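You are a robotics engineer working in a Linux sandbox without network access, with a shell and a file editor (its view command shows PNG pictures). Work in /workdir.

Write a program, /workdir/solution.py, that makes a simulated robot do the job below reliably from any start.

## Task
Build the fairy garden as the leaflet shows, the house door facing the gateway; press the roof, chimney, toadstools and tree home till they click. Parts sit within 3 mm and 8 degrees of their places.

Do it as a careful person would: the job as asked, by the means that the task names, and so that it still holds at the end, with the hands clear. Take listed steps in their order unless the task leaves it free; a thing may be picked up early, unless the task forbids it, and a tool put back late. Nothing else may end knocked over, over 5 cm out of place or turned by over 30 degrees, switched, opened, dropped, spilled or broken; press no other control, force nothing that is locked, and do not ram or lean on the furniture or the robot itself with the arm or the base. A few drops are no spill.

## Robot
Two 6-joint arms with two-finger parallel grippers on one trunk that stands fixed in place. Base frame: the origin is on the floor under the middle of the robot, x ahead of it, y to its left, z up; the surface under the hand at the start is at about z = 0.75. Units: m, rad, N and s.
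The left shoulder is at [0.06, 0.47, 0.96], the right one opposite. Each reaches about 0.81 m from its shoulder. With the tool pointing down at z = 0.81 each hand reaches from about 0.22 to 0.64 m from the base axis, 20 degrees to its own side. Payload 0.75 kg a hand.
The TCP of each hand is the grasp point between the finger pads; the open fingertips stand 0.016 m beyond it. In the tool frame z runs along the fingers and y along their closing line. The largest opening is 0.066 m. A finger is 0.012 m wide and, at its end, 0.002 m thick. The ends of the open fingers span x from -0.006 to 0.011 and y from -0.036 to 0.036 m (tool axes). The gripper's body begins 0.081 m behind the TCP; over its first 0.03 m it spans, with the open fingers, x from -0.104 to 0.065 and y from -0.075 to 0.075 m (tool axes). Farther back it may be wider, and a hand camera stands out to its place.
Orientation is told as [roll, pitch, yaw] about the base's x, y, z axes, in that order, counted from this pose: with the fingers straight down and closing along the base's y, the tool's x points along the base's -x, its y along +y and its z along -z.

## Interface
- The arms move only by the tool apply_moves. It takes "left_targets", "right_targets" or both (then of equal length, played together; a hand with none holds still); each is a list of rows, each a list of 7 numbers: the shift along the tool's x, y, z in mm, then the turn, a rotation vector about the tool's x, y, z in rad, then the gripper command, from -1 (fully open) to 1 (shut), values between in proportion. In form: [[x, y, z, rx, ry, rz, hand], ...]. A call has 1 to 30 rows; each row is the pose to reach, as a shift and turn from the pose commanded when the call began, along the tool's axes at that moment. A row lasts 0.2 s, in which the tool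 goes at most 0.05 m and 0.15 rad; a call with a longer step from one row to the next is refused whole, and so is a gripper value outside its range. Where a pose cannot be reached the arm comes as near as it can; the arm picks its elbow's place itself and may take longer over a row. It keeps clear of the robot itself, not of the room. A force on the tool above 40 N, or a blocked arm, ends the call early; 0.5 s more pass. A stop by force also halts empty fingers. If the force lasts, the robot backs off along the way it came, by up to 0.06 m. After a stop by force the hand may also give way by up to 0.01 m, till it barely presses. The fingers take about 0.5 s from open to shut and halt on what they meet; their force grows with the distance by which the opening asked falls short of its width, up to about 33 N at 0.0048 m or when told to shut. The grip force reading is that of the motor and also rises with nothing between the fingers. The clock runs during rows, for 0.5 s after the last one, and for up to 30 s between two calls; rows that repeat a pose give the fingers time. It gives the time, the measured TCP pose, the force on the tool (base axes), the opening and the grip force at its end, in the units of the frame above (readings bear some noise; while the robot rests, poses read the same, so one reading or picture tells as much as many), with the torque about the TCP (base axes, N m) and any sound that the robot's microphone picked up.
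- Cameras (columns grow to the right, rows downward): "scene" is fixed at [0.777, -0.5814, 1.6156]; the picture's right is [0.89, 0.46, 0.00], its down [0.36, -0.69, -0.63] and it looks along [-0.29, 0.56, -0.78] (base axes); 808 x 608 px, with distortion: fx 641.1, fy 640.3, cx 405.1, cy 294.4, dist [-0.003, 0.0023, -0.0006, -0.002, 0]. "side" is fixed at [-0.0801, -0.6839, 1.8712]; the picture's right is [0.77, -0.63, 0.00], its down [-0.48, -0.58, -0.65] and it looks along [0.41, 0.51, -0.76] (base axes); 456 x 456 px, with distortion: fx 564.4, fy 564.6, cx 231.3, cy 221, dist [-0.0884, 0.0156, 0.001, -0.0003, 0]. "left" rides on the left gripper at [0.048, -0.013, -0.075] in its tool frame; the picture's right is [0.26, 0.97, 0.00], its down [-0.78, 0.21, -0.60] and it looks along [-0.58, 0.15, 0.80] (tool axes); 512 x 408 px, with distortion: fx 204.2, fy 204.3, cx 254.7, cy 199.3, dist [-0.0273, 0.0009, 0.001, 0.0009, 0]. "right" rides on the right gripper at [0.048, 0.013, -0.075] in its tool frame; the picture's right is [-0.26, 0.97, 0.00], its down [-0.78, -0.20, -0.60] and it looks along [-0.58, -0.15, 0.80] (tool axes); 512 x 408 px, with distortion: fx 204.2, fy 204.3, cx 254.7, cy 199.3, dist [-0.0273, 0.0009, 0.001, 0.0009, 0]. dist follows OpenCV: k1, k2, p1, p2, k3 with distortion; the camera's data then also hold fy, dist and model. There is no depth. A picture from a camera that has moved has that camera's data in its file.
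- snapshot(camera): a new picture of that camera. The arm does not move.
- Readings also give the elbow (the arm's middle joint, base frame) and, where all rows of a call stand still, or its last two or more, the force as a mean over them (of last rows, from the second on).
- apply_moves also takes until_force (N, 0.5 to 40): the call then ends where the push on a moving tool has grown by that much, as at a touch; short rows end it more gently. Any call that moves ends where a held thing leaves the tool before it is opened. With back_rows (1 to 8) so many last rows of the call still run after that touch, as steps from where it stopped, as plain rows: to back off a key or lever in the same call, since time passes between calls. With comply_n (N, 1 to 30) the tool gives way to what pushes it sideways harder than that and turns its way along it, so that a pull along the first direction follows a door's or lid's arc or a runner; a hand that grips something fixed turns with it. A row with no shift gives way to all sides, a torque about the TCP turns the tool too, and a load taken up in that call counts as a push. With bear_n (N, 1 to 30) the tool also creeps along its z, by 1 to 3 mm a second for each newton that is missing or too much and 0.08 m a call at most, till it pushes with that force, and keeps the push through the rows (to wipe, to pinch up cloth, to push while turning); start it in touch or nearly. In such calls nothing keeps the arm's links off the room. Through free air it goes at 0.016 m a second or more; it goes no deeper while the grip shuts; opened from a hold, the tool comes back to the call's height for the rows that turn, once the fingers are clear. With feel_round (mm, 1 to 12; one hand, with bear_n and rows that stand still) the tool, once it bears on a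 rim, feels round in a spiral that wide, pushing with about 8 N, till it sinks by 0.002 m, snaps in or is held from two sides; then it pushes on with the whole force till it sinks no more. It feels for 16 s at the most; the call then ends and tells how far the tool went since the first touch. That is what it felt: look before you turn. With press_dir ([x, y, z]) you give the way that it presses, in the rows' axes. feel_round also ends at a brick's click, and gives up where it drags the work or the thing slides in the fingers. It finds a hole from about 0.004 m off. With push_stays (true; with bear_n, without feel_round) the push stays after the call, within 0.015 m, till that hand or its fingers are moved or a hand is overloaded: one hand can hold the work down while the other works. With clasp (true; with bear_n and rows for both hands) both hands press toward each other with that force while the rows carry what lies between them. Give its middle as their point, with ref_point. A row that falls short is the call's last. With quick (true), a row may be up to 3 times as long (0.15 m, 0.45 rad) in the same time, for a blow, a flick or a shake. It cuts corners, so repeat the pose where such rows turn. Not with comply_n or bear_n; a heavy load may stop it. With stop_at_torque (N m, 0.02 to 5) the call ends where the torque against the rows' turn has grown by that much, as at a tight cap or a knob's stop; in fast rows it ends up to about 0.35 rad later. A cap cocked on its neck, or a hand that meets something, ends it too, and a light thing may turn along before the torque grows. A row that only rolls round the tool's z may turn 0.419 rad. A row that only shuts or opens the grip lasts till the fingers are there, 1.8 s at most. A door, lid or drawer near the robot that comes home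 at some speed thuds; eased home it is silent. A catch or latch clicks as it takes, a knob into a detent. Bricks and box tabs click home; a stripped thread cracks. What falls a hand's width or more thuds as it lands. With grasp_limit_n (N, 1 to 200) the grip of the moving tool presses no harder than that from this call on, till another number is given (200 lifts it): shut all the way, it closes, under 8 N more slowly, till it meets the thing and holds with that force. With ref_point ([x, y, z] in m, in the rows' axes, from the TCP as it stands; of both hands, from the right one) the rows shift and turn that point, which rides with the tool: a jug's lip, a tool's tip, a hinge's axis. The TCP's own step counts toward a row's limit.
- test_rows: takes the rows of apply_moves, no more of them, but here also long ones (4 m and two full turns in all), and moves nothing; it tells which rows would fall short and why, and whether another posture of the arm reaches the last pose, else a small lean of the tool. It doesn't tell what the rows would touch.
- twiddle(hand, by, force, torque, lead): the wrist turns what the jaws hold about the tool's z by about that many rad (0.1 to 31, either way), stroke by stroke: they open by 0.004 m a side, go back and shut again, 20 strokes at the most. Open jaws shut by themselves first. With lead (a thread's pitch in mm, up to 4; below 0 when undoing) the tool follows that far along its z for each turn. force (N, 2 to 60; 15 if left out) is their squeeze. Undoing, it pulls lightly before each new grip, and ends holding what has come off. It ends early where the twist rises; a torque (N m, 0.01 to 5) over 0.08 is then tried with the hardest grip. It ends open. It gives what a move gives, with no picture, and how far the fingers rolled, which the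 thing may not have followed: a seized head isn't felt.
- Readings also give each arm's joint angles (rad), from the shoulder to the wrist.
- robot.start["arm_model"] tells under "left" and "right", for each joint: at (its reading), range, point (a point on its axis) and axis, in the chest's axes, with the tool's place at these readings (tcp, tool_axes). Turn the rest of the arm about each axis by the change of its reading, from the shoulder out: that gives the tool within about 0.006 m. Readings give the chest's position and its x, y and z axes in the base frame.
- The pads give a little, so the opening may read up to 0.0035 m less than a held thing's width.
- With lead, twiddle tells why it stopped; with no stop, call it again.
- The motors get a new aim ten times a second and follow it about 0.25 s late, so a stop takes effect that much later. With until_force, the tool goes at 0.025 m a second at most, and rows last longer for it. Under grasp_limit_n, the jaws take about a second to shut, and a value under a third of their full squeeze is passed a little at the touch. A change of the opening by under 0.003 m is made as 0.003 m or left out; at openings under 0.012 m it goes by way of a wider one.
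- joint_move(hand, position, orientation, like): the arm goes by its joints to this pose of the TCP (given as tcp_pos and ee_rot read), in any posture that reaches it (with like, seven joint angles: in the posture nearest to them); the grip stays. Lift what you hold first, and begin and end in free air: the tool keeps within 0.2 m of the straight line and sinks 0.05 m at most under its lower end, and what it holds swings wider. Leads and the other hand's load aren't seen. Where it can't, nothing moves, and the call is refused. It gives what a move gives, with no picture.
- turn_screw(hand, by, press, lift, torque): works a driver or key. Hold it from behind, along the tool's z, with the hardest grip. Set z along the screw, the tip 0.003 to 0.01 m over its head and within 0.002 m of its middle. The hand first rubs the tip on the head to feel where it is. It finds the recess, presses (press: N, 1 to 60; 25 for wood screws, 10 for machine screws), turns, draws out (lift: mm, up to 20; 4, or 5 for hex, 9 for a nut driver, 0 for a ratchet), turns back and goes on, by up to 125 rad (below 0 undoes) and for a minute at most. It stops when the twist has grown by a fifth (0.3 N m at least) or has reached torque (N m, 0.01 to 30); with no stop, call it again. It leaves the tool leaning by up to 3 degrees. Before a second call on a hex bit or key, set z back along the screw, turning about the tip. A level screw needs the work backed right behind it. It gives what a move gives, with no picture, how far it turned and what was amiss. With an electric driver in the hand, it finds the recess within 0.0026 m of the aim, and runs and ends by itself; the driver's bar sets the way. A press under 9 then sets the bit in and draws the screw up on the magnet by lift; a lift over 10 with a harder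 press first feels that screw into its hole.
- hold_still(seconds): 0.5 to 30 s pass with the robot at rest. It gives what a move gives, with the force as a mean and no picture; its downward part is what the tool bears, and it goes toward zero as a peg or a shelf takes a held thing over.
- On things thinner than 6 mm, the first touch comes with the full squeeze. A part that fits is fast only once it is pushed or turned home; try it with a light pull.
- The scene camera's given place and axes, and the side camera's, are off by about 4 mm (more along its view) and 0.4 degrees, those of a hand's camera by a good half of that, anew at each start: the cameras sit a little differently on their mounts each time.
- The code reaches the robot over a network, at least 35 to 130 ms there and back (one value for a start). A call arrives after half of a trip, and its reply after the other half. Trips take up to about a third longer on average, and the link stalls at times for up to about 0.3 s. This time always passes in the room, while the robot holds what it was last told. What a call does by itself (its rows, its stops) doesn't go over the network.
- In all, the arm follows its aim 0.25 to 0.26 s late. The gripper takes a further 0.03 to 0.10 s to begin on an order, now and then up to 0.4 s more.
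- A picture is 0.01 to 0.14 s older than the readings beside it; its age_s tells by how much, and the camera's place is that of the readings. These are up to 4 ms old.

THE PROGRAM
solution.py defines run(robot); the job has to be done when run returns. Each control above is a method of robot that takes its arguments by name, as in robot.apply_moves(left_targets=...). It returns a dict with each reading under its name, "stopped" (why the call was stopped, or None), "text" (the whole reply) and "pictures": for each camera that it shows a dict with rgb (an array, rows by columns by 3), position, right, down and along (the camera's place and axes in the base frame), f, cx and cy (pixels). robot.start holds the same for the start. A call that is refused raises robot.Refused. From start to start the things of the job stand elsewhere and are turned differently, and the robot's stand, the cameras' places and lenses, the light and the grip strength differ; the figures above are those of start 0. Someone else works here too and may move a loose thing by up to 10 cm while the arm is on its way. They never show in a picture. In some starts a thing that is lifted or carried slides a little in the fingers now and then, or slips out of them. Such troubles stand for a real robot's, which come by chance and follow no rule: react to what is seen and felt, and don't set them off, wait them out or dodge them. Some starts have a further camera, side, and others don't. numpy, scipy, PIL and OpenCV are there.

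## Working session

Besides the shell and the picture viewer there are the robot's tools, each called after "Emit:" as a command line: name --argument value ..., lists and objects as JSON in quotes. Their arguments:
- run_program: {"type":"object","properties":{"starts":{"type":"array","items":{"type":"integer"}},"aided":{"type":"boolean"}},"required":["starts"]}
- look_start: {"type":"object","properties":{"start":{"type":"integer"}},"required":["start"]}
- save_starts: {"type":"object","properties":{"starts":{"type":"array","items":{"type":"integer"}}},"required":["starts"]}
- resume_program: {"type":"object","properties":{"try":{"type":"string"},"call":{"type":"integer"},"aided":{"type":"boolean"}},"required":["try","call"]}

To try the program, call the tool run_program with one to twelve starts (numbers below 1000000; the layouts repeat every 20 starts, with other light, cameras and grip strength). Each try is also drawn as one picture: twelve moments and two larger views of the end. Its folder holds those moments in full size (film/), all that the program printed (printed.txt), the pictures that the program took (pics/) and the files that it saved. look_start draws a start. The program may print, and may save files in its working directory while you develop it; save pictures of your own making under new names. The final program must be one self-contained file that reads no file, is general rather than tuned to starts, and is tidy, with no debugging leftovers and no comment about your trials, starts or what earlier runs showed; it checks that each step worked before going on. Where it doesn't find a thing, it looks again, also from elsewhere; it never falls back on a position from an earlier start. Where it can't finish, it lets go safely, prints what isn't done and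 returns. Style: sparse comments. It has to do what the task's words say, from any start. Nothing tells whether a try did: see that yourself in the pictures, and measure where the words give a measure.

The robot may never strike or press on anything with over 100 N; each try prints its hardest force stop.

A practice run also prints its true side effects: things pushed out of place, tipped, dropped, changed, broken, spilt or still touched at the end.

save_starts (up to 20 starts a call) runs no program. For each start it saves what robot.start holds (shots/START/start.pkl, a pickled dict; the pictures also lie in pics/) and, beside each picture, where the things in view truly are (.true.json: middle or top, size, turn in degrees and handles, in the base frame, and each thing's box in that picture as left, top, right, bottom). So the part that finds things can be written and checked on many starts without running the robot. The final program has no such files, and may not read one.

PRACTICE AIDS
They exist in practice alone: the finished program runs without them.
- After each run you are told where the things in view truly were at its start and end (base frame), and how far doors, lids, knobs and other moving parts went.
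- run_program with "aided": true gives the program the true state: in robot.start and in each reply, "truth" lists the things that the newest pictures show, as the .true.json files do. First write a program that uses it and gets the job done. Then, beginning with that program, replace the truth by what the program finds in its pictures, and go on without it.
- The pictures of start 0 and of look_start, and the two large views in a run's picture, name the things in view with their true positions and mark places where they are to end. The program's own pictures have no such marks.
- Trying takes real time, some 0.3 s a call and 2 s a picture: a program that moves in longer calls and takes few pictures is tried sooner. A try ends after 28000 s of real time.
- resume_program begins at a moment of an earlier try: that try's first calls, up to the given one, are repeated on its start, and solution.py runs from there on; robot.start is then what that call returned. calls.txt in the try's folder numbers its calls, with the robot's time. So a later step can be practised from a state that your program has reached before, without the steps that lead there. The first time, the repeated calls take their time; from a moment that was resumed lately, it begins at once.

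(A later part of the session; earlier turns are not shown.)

```bash
cd /workdir && cat solution.py && wc -l src/*.py && ls dev && ls runs | tail -5 && cat dev/job.py
```

```text
import os; os.environ['OMP_NUM_THREADS']=os.environ['OPENBLAS_NUM_THREADS']='1'
import sys; sys.path.insert(0,'/workdir/dev')
from job import *
def run(robot): main(robot,lambda B:(B.begin(),B.build(),B.end()))
   138 src/a_base.py
   107 src/b_shape.py
   201 src/c_view.py
   229 src/d_kit.py
   214 src/e_arm.py
   171 src/f_room.py
   233 src/g_find.py
   157 src/h_job.py
   371 src/i_scout.py
   495 src/j_build.py
  2316 total
V.pkl
__pycache__
acc.py
an.py
at.py
avg.npy
cal0.py
cal1.py
cal2.pkl
cal2.py
cal3.py
cam.py
cover.py
det.py
detshow.py
dims.pkl
dyn0.py
dyn1.py
ed.py
ex.py
ex2.py
exp1.py
exp2.py
exp3.py
fr.py
full.py
fv.py
house.pkl
hull.npy
hull.py
job.py
kin.py
lf.py
mode.txt
mv.py
ok.py
parts0.py
parts1.py
rec.py
refine.py
replay.py
rp.py
sau0.py
sau1.py
saucer.pkl
sm.py
spot.py
src.py
stiff.py
sv.py
t.py
t1.py
t2.py
t3.py
t4.py
t5.py
t6.py
t7.py
x_close.py
028_start77
028_start78
028_start79
029_start73
030_start73
from rec import *
import src,traceback,copy,resource
G={'n':0,'fits':[],'views':{},'R':None,'f':None}
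def fmt(a):
    if isinstance(a,np.ndarray): return '['+' '.join(f'{v:.1f}' for v in a.ravel())+']'
    return f'{a:.2f}' if isinstance(a,(float,np.floating)) else str(a).replace('np.float64','').replace('np.float32','')
def log(*a):
    R=G['R']
    print(f"{R.base+len(R.log):4d} p{G['n']:<3d}" if R else '',*map(fmt,a),file=G['f'] or sys.stdout,flush=True)
def looked(view): G['n']+=1; view.number=G['n']
def fitted(thing,views,start,fit):
    G['fits'].append((thing.name,[(getattr(v,'number',0),v.pose.copy()) for v in views],start.copy(),fit.pose,fit.score,fit.count,fit.surprise))
def report(B,part):
    R=G['R']
    if not R or not R.truth: return ''
    s=[t for t in R.truth if t['name']=='garden saucer']; c=[t for t in R.truth if t['name']==TRUE.get(part.name,'fence panel' if 'fence' in part.name else None)]
    if not s or not c: return ''
    mine=place(inverse(B.saucer.pose),part.middle)[0]; S=tpose(s[0])
    t=min(c,key=lambda t:norm(place(inverse(S),np.array(t['centre']))[0]-mine))
    return f"| true-est {fmt((place(inverse(S),np.array(t['centre']))[0]-mine)*1000)} yaw {(t['yaw']-s[0]['yaw']+180)%360-180:.0f} tilt {t['tilt']} z {(t['foot_top_z'][0]-TABLE)*1000:.1f}"
class P(pickle.Pickler):
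    def persistent_id(s,o):
        if o is G['R']: return 'R'
        return NAMES.get(id(o))
class U(pickle.Unpickler):
    def persistent_load(s,k): return G['R'] if k=='R' else eval(k,vars(src))
NAMES={}
for k,v in vars(src).items():
    if isinstance(v,(Kind,Shape)): NAMES[id(v)]=k
    if isinstance(v,Kind): NAMES[id(v.shape)]=k+'.shape'
def checkpoint(B,name):
    R=G['R']; n=R.base+len(R.log); log('=====',name,'clock',R.last.get('clock'),'cpu',round(time.process_time())); P(open(f'state_{n}.pkl','wb')).dump(B)
def restore(run,n):
    B=U(open(f'/workdir/runs/{run}/state_{n}.pkl','rb')).load()
    for k,v in dict(lost=False,upset=False,moored=B.saucer.middle).items(): B.__dict__.setdefault(k,v)
    B.__dict__.setdefault('overview',[])
    for t in B.things:
        for k,v in dict(askew=False,ends=0.0,last=None,missed=False,checked=t.name in B.__dict__.get('done',()),clicks=any(s[0]==t.name and s[-1] for s in STEPS)).items(): t.__dict__.setdefault(k,v)
    for v in B.overview: v.__dict__.setdefault('blind',np.zeros(v.image.shape[:2],bool))
    return B
for k in ('log','looked','fitted','report','checkpoint'): setattr(src,k,globals()[k])
class Rec2(Rec):
    def __getattr__(s,name):
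        def call(**k):
            r=getattr(s.r,name)(**k)
            if 'clock' in r: s.last=strip(r)
            s.learn(r); s.log.append(dict(name=name,k=k,r=strip(r)))
            if r.get('stopped'): log('STOP',r['stopped'])
            for key in r:
                if key not in s.keys and not any(w in key for w in ('truth','joints allow','taken','mean force','stopped in','stops so far')): log('   #',key,r[key])
            return r
        return call
def judge(T):
    """differences of the true end state from the plan"""
    if not T: return ''
    S=tpose([t for t in T if t['name']=='garden saucer'][0]); yaw=np.degrees(heading(S[:3,0])); bad=[]; P={'saucer':np.eye(4)}
    H=[.779,.779,.779,.798,.837,.861,.799,.79,.83,.811,.79,.817,.79,.79,.79,.808]
    for (n,k,b,seat,*_),h in zip(STEPS,H):
        P[n]=P[b]@seat; c=[t for t in T if t['name']==TRUE.get(n,'fence panel' if 'fence' in n else None)]
        if not c: bad.append(n+'?') if n!='tree' else 0; continue
        d=lambda t:place(inverse(S),np.array(t['centre']))[0][:2]-P[n][:2,3]
        t=min(c,key=lambda t:norm(d(t))); dy=(t['yaw']-yaw+180)%360-180
        if norm(d(t))>(0.0065 if 'three' in n else 0.003) or abs(t['centre'][2]-h)>0.0015 or t['tilt']>4 or n=='house' and not 2<=dy<=8 or n=='gateway' and abs(dy)>8: bad.append(f"{n} {(d(t)/MM).round()} dz {(t['centre'][2]-h)/MM:.0f} tilt {t['tilt']} yaw {dy:.0f}")
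    return 'OK' if not bad else 'BAD '+'; '.join(bad)
def main(robot,body,resume=None):
    cv2.setNumThreads(1); R=G['R']=Rec2(robot); G['f']=open('dev.txt','w')
    try:
        if resume:
            R.base=resume[1]; B=restore(*resume)
            for a in B.arms.values(): a.note(robot.start)
        else: B=Builder(R)
        body(B)
    except Exception: log('CRASH',traceback.format_exc()); print(traceback.format_exc()[-300:])
    finally:
        try: R.snapshot(camera='scene'); log('JUDGE',judge(R.truth),'| undone',B.undone())
        except Exception: log('nojudge',traceback.format_exc()[-200:])
        log('END clock',R.last.get('clock'),'cpu',round(time.process_time()),'MB',resource.getrusage(0).ru_maxrss//1024); R.dump(); pickle.dump(G['fits'],open('fits.pkl','wb'))
```

```bash
cd /workdir && cat src/f_room.py
```

```text
# ---------------------------------------------------------------- planning

ORIGIN, CELLS, MARGINS = np.array([0.0, -0.85]), (1000, 1600), np.array([1, 4, 9])
FURNITURE = [box((0, 0.187), (-0.85, 0.75), [TABLE + 0.085]), box((0, 1), (0.6, 0.75), [2]), box((0.88, 1), (-0.85, 0.75), [2])]
# joint, sign, where it begins to be awkward, where it gives out
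JOINT_LIMITS = np.array([(1, 1, 1.0, 1.205), (2, -1, -1.0, -0.52), (2, 1, 2.4, 2.75), (3, 1, 1.2, 2.4), (3, -1, 1.2, 2.4),
                         (4, -1, -0.75, -0.3), (4, 1, 1.95, 2.14), (5, 1, 1.7, 2.9), (5, -1, 1.7, 2.9)])
BLOCKED, BACK = 20.0, 0.04
PARKED = {hand: solve(hand, pointing([0.3, side * 0.36, 0.98], -side * 0.4, 0.1)) for hand, side in zip(HANDS, (1, -1))}


def strain(q):
    """How awkward a posture is, by the joints' limits and the wrist's nearness to the trunk; infinite where it can't be had."""
    joint, sign, soft, hard = JOINT_LIMITS.T
    reach = UPPER * np.sin(q[..., 1:2] + BEND) + FORE * np.sin(q[..., 1:2] + q[..., 2:3])
    trunk = np.hypot(SHOULDER["left"][0] + reach * np.cos(q[..., :1]), SHOULDER["left"][1] - reach * np.sin(np.abs(q[..., :1])))
    share = np.concatenate([(q[..., joint.astype(int)] * sign - soft) / (hard - soft), (0.19 - trunk) / 0.055], -1)
    share = np.nan_to_num(share, nan=2)
    return np.sum(np.where(share < 1, np.maximum(share, 0) ** 2, np.inf), -1)


def bulk(hand, q, opening, load=np.zeros((0, 3)), every=1):
    """Points over the forearm, the gripper and its load."""
    points, _, tool = links(hand, q)
    spine = points[..., 2:3, :] + np.linspace(0, 1, 8)[:, None] * (points[..., 3:4, :] - points[..., 2:3, :])
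    return np.concatenate([place(tool, np.vstack([skin(opening)[::every], load])),
                           *(spine + 0.033 * way for way in (X, -X, Y, -Y, -Z))], -2)


class Room:
    """Height maps in mm of convex solids, widened by each of the margins."""

    def __init__(self, solids):
        maps = [np.zeros(CELLS, np.uint8) for _ in MARGINS]
        for solid in sorted([*solids, *FURNITURE], key=lambda points: points[:, 2].max()):
            hull = cv2.convexHull(np.round((solid[:, :2] - ORIGIN) / MM).astype(np.int32)[:, ::-1].copy())
            top = int(np.clip(round((solid[:, 2].max() - TABLE) / MM), 0, 255))
            for heights, margin in zip(maps, MARGINS):
                cv2.fillConvexPoly(heights, hull, top)
                cv2.polylines(heights, [hull], True, top, int(2 * margin))
        self.maps = cv2.merge(maps)

    def sunk(self, points):
        """How many mm the points lie under the surface, for each margin."""
        row, column = (np.clip((points[..., k] - ORIGIN[k]) / MM + 0.5, 0, CELLS[k] - 1).astype(int) for k in range(2))
        return self.maps[row, column] - ((points[..., 2:] - TABLE) / MM).astype(np.float32)

    def crowding(self, tools, openings):
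        care = np.clip(-SKIN[:, 2:] / 0.04, 0, 1) * MARGINS
        sunk = self.sunk(place(tools, skin(openings))) + care.astype(np.float32)
        tight, near, far = sunk.max(-2).T
        blocked = BLOCKED + tight + 0.2 * np.sum(sunk[..., 0] > 1, -1)
        return np.where(tight > 1, blocked, 0) + np.clip(near / 4, 0, 1) + 0.4 * np.clip(far / 4, 0, 1)


def opening_for(width):
    return np.minimum(width + 13 * MM, OPEN)


def backed(tools, by):
    return tools @ frame(pos=-by * Z)


def tool_costs(hand, tools, openings, room):
    """For each of the tool's poses, the cost of coming along the fingers and leaving upward, or the reverse."""
    costs = np.full(tools.shape[:-2], np.inf)
    upright = (np.abs(tools[..., 2, 1]) < 0.48) & (tools[..., 2, 2] < -0.4)
    tools, openings = tools[upright], np.broadcast_to(openings, costs.shape)[upright]
    cost = np.max([strain(solve(hand, spot)) for spot in (tools, backed(tools, BACK), shifted(tools, 0.025 * Z))], 0)
    cost += 0.8 * np.arccos(np.clip(-tools[:, 2, 2], -1, 1)) ** 2 + 4 * np.abs(tools[:, 2, 1])
    able = np.flatnonzero(cost < np.inf)
    for chunk in np.array_split(able, len(able) // 200 + 1) if len(able) else ():
        cost[chunk] += room.crowding(tools[chunk], openings[chunk])
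    costs[upright] = cost
    return costs


def grasp_costs(hand, kind, pose, room):
    grasps, widths, shallow = kind.grasps
    return tool_costs(hand, pose @ grasps, opening_for(widths), room) + shallow / 2


class Move:
    """A hand's grasp of a part; the tool comes to it off by the slant. Without a spot, the part goes to its place."""

    def __init__(self, cost, hand, grasp, width, opening, slant=np.eye(4), spots=None):
        self.cost, self.hand, self.grasp, self.width = cost, hand, grasp, width
        self.opening, self.slant, self.spots = opening, slant, spots


def plain_move(hand, kind, taking, leaving):
    """The best grasp, given the grasps' costs where the part is taken and where it is left."""
    total = taking + (leaving.min(0) if kind.even else leaving)
    turn_index, variant = np.unravel_index(total.argmin(), total.shape)
    grasps, widths, _ = kind.grasps
    return Move(total.min(), hand, grasps[turn_index, variant], widths[variant], opening_for(widths[variant]))


def wedged_move(hand, kind, pose, taking, room):
    """For a part that lies hard against something: searches round the plain grasps, with less opening."""
    random, count = np.random.default_rng(0), 1500
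    grasps, widths, _ = kind.grasps
    options = np.argwhere(taking <= min(np.sort(taking, None)[:400].max(), 1e6))
    if not len(options):
        return Move(np.inf, hand, None, None, None)
    options, knobs = options[random.integers(len(options), size=count)], np.zeros((count, 7))
    for scatter in (0.8, 0.4, 0.25, 0.15):
        knobs = np.clip(knobs + scatter * random.normal(size=knobs.shape), -1, 1)
        plain, width = grasps[tuple(options.T)], widths[options[:, 1]]
        opening = np.minimum(width + (9 + 4 * knobs[:, 6]) * MM, OPEN)
        shift = np.c_[3.5 * MM * knobs[:, 0], ((opening - width) / 2 - 1.5 * MM) * knobs[:, 1], MM * (knobs[:, 2] - 1)]
        slant = frame(turn(0.14 * knobs[:, 3:6]), shift + 0.011 * Z) @ frame(pos=-0.011 * Z)
        costs = tool_costs(hand, pose @ plain @ slant, opening, room) + 0.3 * np.sum(knobs[:, :6] ** 2, 1) - 0.3 * knobs[:, 6]
        best = np.argsort(costs)[np.arange(count) % 20]
        options, knobs = options[best], knobs[best]
    return Move(costs[best[0]], hand, plain[best[0]], width[best[0]], opening[best[0]], slant[best[0]])


def raking(shape, pose, room):
    """Where the fingertips get lowest behind a part, to draw it the way that is clearest: cost, hand, tool's pose, way."""
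    random, count = np.random.default_rng(0), 8000
    corners, middle, ways = place(pose, shape.corners), place(pose, shape.middle)[0], level(polygon(1, 24), 0)
    swept = corners * (1, 1, 0) + (TABLE + 0.005) * Z + np.array([6, 12, 20, 30])[:, None, None, None] * MM * ways[:, None]
    outward = unit(middle - SHOULDER["left" if middle[1] > 0 else "right"])
    way = ways[np.argmin((room.sunk(swept) > 0).mean((0, 2, 3)) + 0.01 * ways @ outward)]
    tips = middle * (1, 1, 0) - np.outer(random.uniform(0, ((middle - corners) @ way).max() + 0.008, count), way)
    tips[:, 2] = random.uniform(TABLE + 0.004, corners[:, 2].max(), count)
    turned = pointing(tips, random.uniform(0, 2 * np.pi, count), random.uniform(-0.9, 0.9, count))
    tools = turned @ frame(about(X, random.uniform(-0.3, 0.3, count))) @ frame(pos=(-PAD, 0, -TIP))
    points = place(inverse(pose) @ tools, skin(0)[SKIN[:, 2] > -0.005])
    tools = tools[np.array([shape.depth(each).max() for each in points]) < 1.5 * MM]
    costs = np.array([tool_costs(hand, tools, 0, room) for hand in HANDS])
    height = place(tools, skin(0))[..., 2].min(1) - corners[:, 2].max()
    hand, best = np.unravel_index(np.argmin(costs + 1500 * height), costs.shape)
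    return costs[hand, best], HANDS[hand], tools[best], way


def raised(hand, q, by):
    """The tool that much higher, leaning outward as far as the reach demands."""
    _, axes, tool = links(hand, q)
    options = solve(hand, frame(about(axes[1], -np.arange(0, 0.7, 0.07)) @ tool[:3, :3], tool[:3, 3] + by * Z))
    able = options[strain(options) < max(1.5, strain(q) + 0.1)]
    return able[0] if len(able) else q - by / 0.5 * np.eye(6)[1]


def route(arm, goal, room, neighbour, load):
    """Joint angles that lead up, across and down to the goal, as low as keeps clear of the room and the other arm.

    The risk, which comes first, sums by how many mm the margins are infringed along the way."""
    hand, best = arm.hand, (np.inf, None, None)
    ends, outward = np.array([arm.joints, goal]), np.eye(6)[0] * (0.3 if hand == "left" else -0.3)
    lowest = bulk(hand, ends, arm.width, load)[..., 2].min(-1) - TABLE
    for detour, height in product(range(4), (0, 0.05, 0.075, 0.1, 0.13, 0.17, 0.22)):
        up, down = (raised(hand, q, height - low) if height > low + 0.005 else q for q, low in zip(ends, lowest))
        stops = [ends[0], up, *([], [down + outward], [up + outward], [PARKED[hand]])[detour], down, goal]
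        legs, risk = [], 0.0
        for k, (start, end) in enumerate(zip(stops, stops[1:])):
            if norm(end - start) > 1e-6:
                legs.append(arm.between(start, end))
                points = bulk(hand, np.linspace(start, end, 2 * len(legs[-1]) + 1)[1:], arm.width, load, 2)
                sunk = room.sunk(points).max(1)
                risk += np.clip(sunk[:, 2] + 15 if 0 < k < len(stops) - 2 else sunk[:, 0], 0, 20).sum()
                near = np.maximum(0.028 - neighbour.query(points[:, ::3], distance_upper_bound=0.028)[0].min(1), 0)
                risk += np.sum((near / 0.003) ** 2)
        path = np.vstack(legs or [goal])
        best = min(best, (risk + 0.3 * len(path), risk, path), key=lambda option: option[0])
        if risk == 0:
            break
    return best[1:]
```

Emit:
run_program --starts '[66,73,75,77,79,80,81,82]' --aided true

```text
start 66: the program ran to its end; ended at 4730 s after 3221 calls; force stops 0; side effects: none; picture: runs/031_start66/film.png
truly, at the start (base frame, m): garden saucer middle [0.541, 0.053, 0.767], turned -92.0 degrees; pot house middle [0.621, -0.237, 0.777], turned -85.0 degrees; round stepping stone middle [0.735, -0.29, 0.758], turned 21.0 degrees; square stepping stone middle [0.426, -0.228, 0.758], turned 105.0 degrees; three-sided stepping stone middle [0.397, -0.137, 0.758], turned -64.0 degrees; little flower pot middle [0.334, -0.068, 0.769], turned -14.0 degrees; fence panel middle [0.392, 0.347, 0.78], turned -88.0 degrees; fence panel middle [0.437, 0.348, 0.78], turned -88.0 degrees; fence panel middle [0.482, 0.35, 0.78], turned -88.0 degrees; garden gateway middle [0.527, 0.351, 0.798], turned -88.0 degrees; house roof middle [0.648, -0.131, 0.773], turned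 135.0 degrees; chimney middle [0.691, 0.277, 0.756], turned -68.0 degrees; tall stalk middle [0.5, 0.435, 0.757], turned -34.0 degrees; red toadstool cap middle [0.411, -0.321, 0.76], turned 135.0 degrees; short stalk middle [0.345, 0.084, 0.757], turned -33.0 degrees; orange toadstool cap middle [0.515, -0.26, 0.759], turned 77.0 degrees
truly, at the end (base frame, m): garden saucer middle [0.353, 0.02, 0.767], turned -91.0 degrees; pot house middle [0.412, 0.043, 0.798], turned -85.0 degrees; round stepping stone middle [0.355, 0.045, 0.779], turned 119.0 degrees; square stepping stone middle [0.319, 0.042, 0.779], turned -91.0 degrees; three-sided stepping stone middle [0.286, 0.025, 0.779], turned 29.0 degrees; little flower pot middle [0.325, -0.026, 0.79], turned -12.0 degrees; fence panel middle [0.276, -0.046, 0.79], turned -49.0 degrees; fence panel middle [0.265, 0.238, 0.753], turned 67.0 degrees; fence panel middle [0.287, 0.096, 0.79], turned -139.0 degrees; garden gateway middle [0.256, 0.02, 0.808], turned -91.0 degrees; house roof middle [0.412, 0.043, 0.837], turned 57.0 degrees; chimney middle [0.412, 0.043, 0.861], turned 50.0 degrees; tall stalk middle [0.422, -0.024, 0.799], turned 180.0 degrees; red toadstool cap middle [0.422, -0.024, 0.83], turned -106.0 degrees; short stalk middle [0.383, -0.063, 0.79], turned 109.0 degrees; orange toadstool cap middle [0.383, -0.063, 0.811], turned 62.0 degrees

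start 73: the program ran to its end; ended at 1426 s after 1019 calls; force stops 0; side effects: none; picture: runs/031_start73/film.png
truly, at the start (base frame, m): garden saucer middle [0.553, 0.147, 0.767], turned -91.0 degrees; pot house middle [0.314, 0.059, 0.777], turned -17.0 degrees; round stepping stone middle [0.678, -0.274, 0.758], turned 84.0 degrees; square stepping stone middle [0.505, -0.017, 0.758], turned -14.0 degrees; three-sided stepping stone middle [0.393, 0.044, 0.758], turned -87.0 degrees; little flower pot middle [0.429, -0.057, 0.769], turned -151.0 degrees; fence panel middle [0.466, 0.422, 0.78], turned -89.0 degrees; fence panel middle [0.511, 0.422, 0.78], turned -89.0 degrees; fence panel middle [0.556, 0.423, 0.78], turned -89.0 degrees; garden gateway middle [0.601, 0.424, 0.798], turned -89.0 degrees; house roof middle [0.628, -0.189, 0.768], turned 62.0 degrees; chimney middle [0.372, 0.241, 0.756], turned 103.0 degrees; tall stalk middle [0.358, 0.284, 0.757], turned -105.0 degrees; red toadstool cap middle [0.446, -0.199, 0.76], turned 81.0 degrees; short stalk middle [0.394, 0.484, 0.757], turned -123.0 degrees; orange toadstool cap middle [0.289, -0.093, 0.759], turned 96.0 degrees
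truly, at the end (base frame, m): garden saucer middle [0.374, 0.028, 0.767], turned -95.0 degrees; pot house middle [0.434, 0.047, 0.798], turned -87.0 degrees; round stepping stone middle [0.378, 0.053, 0.779], turned 108.0 degrees; square stepping stone middle [0.341, 0.053, 0.779], turned -95.0 degrees; three-sided stepping stone middle [0.307, 0.038, 0.779], turned 25.0 degrees; little flower pot middle [0.343, -0.015, 0.79], turned -144.0 degrees; fence panel middle [0.293, -0.032, 0.79], turned -53.0 degrees; fence panel middle [0.343, -0.068, 0.79], turned -18.0 degrees; fence panel middle [0.314, 0.109, 0.79], turned -143.0 degrees; garden gateway middle [0.277, 0.035, 0.808], turned -96.0 degrees; house roof middle [0.434, 0.047, 0.837], turned 108.0 degrees; chimney middle [0.434, 0.047, 0.861], turned -165.0 degrees; tall stalk middle [0.44, -0.02, 0.799], turned 177.0 degrees; red toadstool cap middle [0.44, -0.02, 0.83], turned 150.0 degrees; short stalk middle [0.398, -0.056, 0.79], turned -140.0 degrees; orange toadstool cap middle [0.398, -0.056, 0.811], turned 45.0 degrees

start 75: the program ran to its end; ended at 1727 s after 1216 calls; force stops 0; side effects: none; picture: runs/031_start75/film.png
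truly, at the start (base frame, m): garden saucer middle [0.545, 0.04, 0.767], turned -90.0 degrees; pot house middle [0.735, -0.254, 0.777], turned 81.0 degrees; round stepping stone middle [0.485, -0.361, 0.758], turned -107.0 degrees; square stepping stone middle [0.317, -0.206, 0.758], turned 37.0 degrees; three-sided stepping stone middle [0.554, -0.148, 0.758], turned -75.0 degrees; little flower pot middle [0.395, -0.206, 0.769], turned -145.0 degrees; fence panel middle [0.45, 0.34, 0.78], turned -90.0 degrees; fence panel middle [0.495, 0.34, 0.78], turned -90.0 degrees; fence panel middle [0.54, 0.34, 0.78], turned -90.0 degrees; garden gateway middle [0.585, 0.34, 0.798], turned -90.0 degrees; house roof middle [0.286, -0.068, 0.768], turned -65.0 degrees; chimney middle [0.696, 0.266, 0.756], turned -34.0 degrees; tall stalk middle [0.493, 0.19, 0.757], turned -161.0 degrees; red toadstool cap middle [0.593, -0.322, 0.76], turned -75.0 degrees; short stalk middle [0.46, 0.405, 0.757], turned 150.0 degrees; orange toadstool cap middle [0.518, -0.279, 0.759], turned 58.0 degrees
truly, at the end (base frame, m): garden saucer middle [0.352, 0.009, 0.767], turned -87.0 degrees; pot house middle [0.409, 0.037, 0.798], turned -83.0 degrees; round stepping stone middle [0.353, 0.033, 0.779], turned -18.0 degrees; square stepping stone middle [0.317, 0.029, 0.779], turned -87.0 degrees; three-sided stepping stone middle [0.632, -0.097, 0.758], turned -77.0 degrees; little flower pot middle [0.328, -0.038, 0.79], turned -157.0 degrees; fence panel middle [0.28, -0.062, 0.79], turned -45.0 degrees; fence panel middle [0.334, -0.091, 0.79], turned -10.0 degrees; fence panel middle [0.281, 0.08, 0.79], turned -135.0 degrees; garden gateway middle [0.255, 0.002, 0.808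], turned -87.0 degrees; house roof middle [0.409, 0.037, 0.837], turned -89.0 degrees; chimney middle [0.409, 0.037, 0.861], turned -139.0 degrees; tall stalk middle [0.424, -0.03, 0.799], turned -133.0 degrees; red toadstool cap middle [0.424, -0.03, 0.83], turned 32.0 degrees; short stalk middle [0.388, -0.072, 0.79], turned -116.0 degrees; orange toadstool cap middle [0.388, -0.072, 0.811], turned 133.0 degrees

start 77: the program ran to its end; ended at 1611 s after 1102 calls; force stops 0; side effects: none; picture: runs/031_start77/film.png
truly, at the start (base frame, m): garden saucer middle [0.514, 0.035, 0.767], turned 179.0 degrees; pot house middle [0.568, -0.349, 0.777], turned 99.0 degrees; round stepping stone middle [0.556, -0.165, 0.758], turned -118.0 degrees; square stepping stone middle [0.461, -0.23, 0.758], turned 153.0 degrees; three-sided stepping stone middle [0.3, -0.007, 0.758], turned 101.0 degrees; little flower pot middle [0.4, -0.341, 0.769], turned 139.0 degrees; fence panel middle [0.45, 0.34, 0.78], turned -90.0 degrees; fence panel middle [0.495, 0.34, 0.78], turned -90.0 degrees; fence panel middle [0.54, 0.34, 0.78], turned -90.0 degrees; garden gateway middle [0.585, 0.34, 0.798], turned -90.0 degrees; house roof middle [0.713, -0.328, 0.768], turned -76.0 degrees; chimney middle [0.672, 0.272, 0.756], turned 81.0 degrees; tall stalk middle [0.476, 0.396, 0.757], turned -171.0 degrees; red toadstool cap middle [0.287, -0.088, 0.76], turned -118.0 degrees; short stalk middle [0.604, 0.205, 0.757], turned 78.0 degrees; orange toadstool cap middle [0.396, -0.17, 0.759], turned -89.0 degrees
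truly, at the end (base frame, m): garden saucer middle [0.367, 0.014, 0.767], turned -178.0 degrees; pot house middle [0.394, -0.043, 0.798], turned -173.0 degrees; round stepping stone middle [0.392, 0.012, 0.779], turned -71.0 degrees; square stepping stone middle [0.387, 0.048, 0.779], turned -89.0 degrees; three-sided stepping stone middle [0.365, 0.075, 0.779], turned -178.0 degrees; little flower pot middle [0.322, 0.039, 0.79], turned -83.0 degrees; fence panel middle [0.297, 0.086, 0.79], turned -137.0 degrees; fence panel middle [0.268, 0.033, 0.79], turned -101.0 degrees; fence panel middle [0.44, 0.084, 0.79], turned -46.0 degrees; garden gateway middle [0.361, 0.111, 0.808], turned -178.0 degrees; house roof middle [0.394, -0.043, 0.837], turned -99.0 degrees; chimney middle [0.394, -0.043, 0.861], turned 67.0 degrees; tall stalk middle [0.327, -0.058, 0.799], turned 137.0 degrees; red toadstool cap middle [0.327, -0.058, 0.83], turned 170.0 degrees; short stalk middle [0.286, -0.021, 0.79], turned 120.0 degrees; orange toadstool cap middle [0.286, -0.021, 0.811], turned -57.0 degrees

start 79: the program ran to its end; ended at 245 s after 135 calls; force stops 0; side effects: none; picture: runs/031_start79/film.png
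truly, at the start (base frame, m): garden saucer middle [0.545, 0.09, 0.767], turned -90.0 degrees; pot house middle [0.287, -0.289, 0.777], turned -25.0 degrees; round stepping stone middle [0.639, -0.179, 0.758], turned 17.0 degrees; square stepping stone middle [0.576, -0.174, 0.758], turned 131.0 degrees; three-sided stepping stone middle [0.393, -0.086, 0.758], turned 45.0 degrees; little flower pot middle [0.563, -0.228, 0.769], turned 116.0 degrees; fence panel middle [0.43, 0.434, 0.78], turned -88.0 degrees; fence panel middle [0.475, 0.436, 0.78], turned -88.0 degrees; fence panel middle [0.52, 0.437, 0.78], turned -88.0 degrees; garden gateway middle [0.565, 0.439, 0.798], turned -88.0 degrees; house roof middle [0.46, -0.15, 0.768], turned -8.0 degrees; chimney middle [0.704, 0.176, 0.756], turned -13.0 degrees; tall stalk middle [0.364, 0.109, 0.757], turned 148.0 degrees; red toadstool cap middle [0.287, 0.002, 0.76], turned -11.0 degrees; short stalk middle [0.375, 0.018, 0.757], turned -47.0 degrees; orange toadstool cap middle [0.464, -0.077, 0.759], turned -147.0 degrees
truly, at the end (base frame, m): garden saucer middle [0.545, 0.09, 0.767], turned -90.0 degrees; pot house middle [0.287, -0.289, 0.777], turned -25.0 degrees; round stepping stone middle [0.639, -0.179, 0.758], turned 17.0 degrees; square stepping stone middle [0.576, -0.174, 0.758], turned 131.0 degrees; three-sided stepping stone middle [0.36, -0.014, 0.758], turned 44.0 degrees; little flower pot middle [0.563, -0.228, 0.769], turned 116.0 degrees; fence panel middle [0.43, 0.434, 0.78], turned -88.0 degrees; fence panel middle [0.475, 0.436, 0.78], turned -88.0 degrees; fence panel middle [0.52, 0.437, 0.78], turned -88.0 degrees; garden gateway middle [0.565, 0.439, 0.798], turned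 -88.0 degrees; house roof middle [0.46, -0.15, 0.768], turned -8.0 degrees; chimney middle [0.704, 0.176, 0.756], turned -13.0 degrees; tall stalk middle [0.364, 0.109, 0.757], turned 148.0 degrees; red toadstool cap middle [0.287, 0.002, 0.76], turned -11.0 degrees; short stalk middle [0.375, 0.018, 0.757], turned -47.0 degrees; orange toadstool cap middle [0.464, -0.077, 0.759], turned -147.0 degrees

start 80: the program ran to its end; ended at 1590 s after 1066 calls; force stops 0; side effects: none; picture: runs/031_start80/film.png
truly, at the start (base frame, m): garden saucer middle [0.539, 0.013, 0.767], turned -94.0 degrees; pot house middle [0.506, -0.404, 0.777], turned -88.0 degrees; round stepping stone middle [0.436, -0.342, 0.758], turned 97.0 degrees; square stepping stone middle [0.556, -0.168, 0.758], turned -123.0 degrees; three-sided stepping stone middle [0.507, -0.161, 0.758], turned 79.0 degrees; little flower pot middle [0.708, -0.285, 0.769], turned 154.0 degrees; fence panel middle [0.422, 0.335, 0.78], turned -93.0 degrees; fence panel middle [0.467, 0.333, 0.78], turned -93.0 degrees; fence panel middle [0.512, 0.331, 0.78], turned -93.0 degrees; garden gateway middle [0.557, 0.329, 0.798], turned -93.0 degrees; house roof middle [0.426, -0.239, 0.768], turned 21.0 degrees; chimney middle [0.354, 0.378, 0.756], turned 162.0 degrees; tall stalk middle [0.626, 0.196, 0.757], turned 53.0 degrees; red toadstool cap middle [0.358, -0.066, 0.76], turned -125.0 degrees; short stalk middle [0.628, 0.397, 0.757], turned -4.0 degrees; orange toadstool cap middle [0.268, -0.263, 0.759], turned -140.0 degrees
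truly, at the end (base frame, m): garden saucer middle [0.394, 0.051, 0.767], turned -99.0 degrees; pot house middle [0.454, 0.067, 0.798], turned -92.0 degrees; round stepping stone middle [0.399, 0.076, 0.779], turned 179.0 degrees; square stepping stone middle [0.363, 0.077, 0.779], turned -8.0 degrees; three-sided stepping stone middle [0.326, 0.064, 0.779], turned 22.0 degrees; little flower pot middle [0.36, 0.011, 0.79], turned 131.0 degrees; fence panel middle [0.309, -0.005, 0.79], turned -56.0 degrees; fence panel middle [0.356, -0.043, 0.79], turned -22.0 degrees; fence panel middle [0.338, 0.135, 0.79], turned 34.0 degrees; garden gateway middle [0.297, 0.063, 0.808], turned -99.0 degrees; house roof middle [0.454, 0.067, 0.837], turned 109.0 degrees; chimney middle [0.454, 0.067, 0.861], turned 72.0 degrees; tall stalk middle [0.457, -0.001, 0.8], turned 53.0 degrees; red toadstool cap middle [0.457, -0.001, 0.832], turned -136.0 degrees; short stalk middle [0.413, -0.035, 0.79], turned -67.0 degrees; orange toadstool cap middle [0.413, -0.035, 0.811], turned -15.0 degrees

start 81: the program ran to its end; ended at 1474 s after 1023 calls; force stops 0; side effects: none; picture: runs/031_start81/film.png
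truly, at the start (base frame, m): garden saucer middle [0.366, 0.008, 0.767], turned 179.0 degrees; pot house middle [0.617, -0.259, 0.777], turned 76.0 degrees; round stepping stone middle [0.518, -0.163, 0.758], turned -68.0 degrees; square stepping stone middle [0.344, 0.173, 0.758], turned -131.0 degrees; three-sided stepping stone middle [0.325, -0.312, 0.758], turned -96.0 degrees; little flower pot middle [0.742, -0.253, 0.769], turned -139.0 degrees; fence panel middle [0.452, 0.365, 0.78], turned -92.0 degrees; fence panel middle [0.497, 0.363, 0.78], turned -92.0 degrees; fence panel middle [0.542, 0.362, 0.78], turned -92.0 degrees; garden gateway middle [0.587, 0.36, 0.798], turned -92.0 degrees; house roof middle [0.579, -0.055, 0.773], turned 65.0 degrees; chimney middle [0.506, 0.451, 0.756], turned 57.0 degrees; tall stalk middle [0.663, 0.282, 0.757], turned -15.0 degrees; red toadstool cap middle [0.414, -0.182, 0.76], turned 136.0 degrees; short stalk middle [0.371, 0.38, 0.757], turned -162.0 degrees; orange toadstool cap middle [0.656, -0.396, 0.759], turned 147.0 degrees
truly, at the end (base frame, m): garden saucer middle [0.366, 0.008, 0.767], turned 179.0 degrees; pot house middle [0.389, -0.05, 0.798], turned -176.0 degrees; round stepping stone middle [0.391, 0.005, 0.779], turned 20.0 degrees; square stepping stone middle [0.389, 0.041, 0.779], turned -2.0 degrees; three-sided stepping stone middle [0.367, 0.069, 0.779], turned 178.0 degrees; little flower pot middle [0.322, 0.036, 0.79], turned -170.0 degrees; fence panel middle [0.301, 0.085, 0.79], turned -140.0 degrees; fence panel middle [0.269, 0.034, 0.79], turned -104.0 degrees; fence panel middle [0.442, 0.074, 0.79], turned -49.0 degrees; garden gateway middle [0.366, 0.105, 0.808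], turned 178.0 degrees; house roof middle [0.389, -0.05, 0.837], turned 130.0 degrees; chimney middle [0.389, -0.05, 0.861], turned 48.0 degrees; tall stalk middle [0.322, -0.061, 0.799], turned 131.0 degrees; red toadstool cap middle [0.322, -0.061, 0.83], turned -16.0 degrees; short stalk middle [0.283, -0.022, 0.79], turned 92.0 degrees; orange toadstool cap middle [0.283, -0.022, 0.811], turned 146.0 degrees

start 82: the program ran to its end; ended at 273 s after 169 calls; force stops 0; side effects: none; picture: runs/031_start82/film.png
truly, at the start (base frame, m): garden saucer middle [0.545, 0.04, 0.767], turned -90.0 degrees; pot house middle [0.39, -0.376, 0.777], turned 60.0 degrees; round stepping stone middle [0.403, -0.165, 0.758], turned -168.0 degrees; square stepping stone middle [0.471, -0.336, 0.758], turned -114.0 degrees; three-sided stepping stone middle [0.374, -0.112, 0.758], turned 67.0 degrees; little flower pot middle [0.632, -0.289, 0.769], turned -145.0 degrees; fence panel middle [0.45, 0.34, 0.78], turned -90.0 degrees; fence panel middle [0.495, 0.34, 0.78], turned -90.0 degrees; fence panel middle [0.54, 0.34, 0.78], turned -90.0 degrees; garden gateway middle [0.585, 0.34, 0.798], turned -90.0 degrees; house roof middle [0.613, -0.146, 0.771], turned 2.0 degrees; chimney middle [0.638, 0.206, 0.756], turned -124.0 degrees; tall stalk middle [0.379, 0.17, 0.757], turned 103.0 degrees; red toadstool cap middle [0.435, -0.239, 0.76], turned -95.0 degrees; short stalk middle [0.592, 0.416, 0.757], turned 179.0 degrees; orange toadstool cap middle [0.492, -0.217, 0.759], turned 163.0 degrees
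truly, at the end (base frame, m): garden saucer middle [0.506, -0.004, 0.767], turned -89.0 degrees; pot house middle [0.39, -0.376, 0.777], turned 60.0 degrees; round stepping stone middle [0.403, -0.165, 0.758], turned -168.0 degrees; square stepping stone middle [0.471, -0.336, 0.758], turned -114.0 degrees; three-sided stepping stone middle [0.37, -0.109, 0.758], turned 65.0 degrees; little flower pot middle [0.632, -0.289, 0.769], turned -145.0 degrees; fence panel middle [0.45, 0.34, 0.78], turned -90.0 degrees; fence panel middle [0.495, 0.34, 0.78], turned -90.0 degrees; fence panel middle [0.54, 0.34, 0.78], turned -90.0 degrees; garden gateway middle [0.585, 0.34, 0.798], turned -90.0 degrees; house roof middle [0.613, -0.146, 0.771], turned 2.0 degrees; chimney middle [0.638, 0.206, 0.756], turned -124.0 degrees; tall stalk middle [0.269, 0.272, 0.757], turned 23.0 degrees; red toadstool cap middle [0.435, -0.239, 0.76], turned -95.0 degrees; short stalk middle [0.592, 0.416, 0.757], turned 179.0 degrees; orange toadstool cap middle [0.492, -0.217, 0.759], turned 163.0 degrees
```

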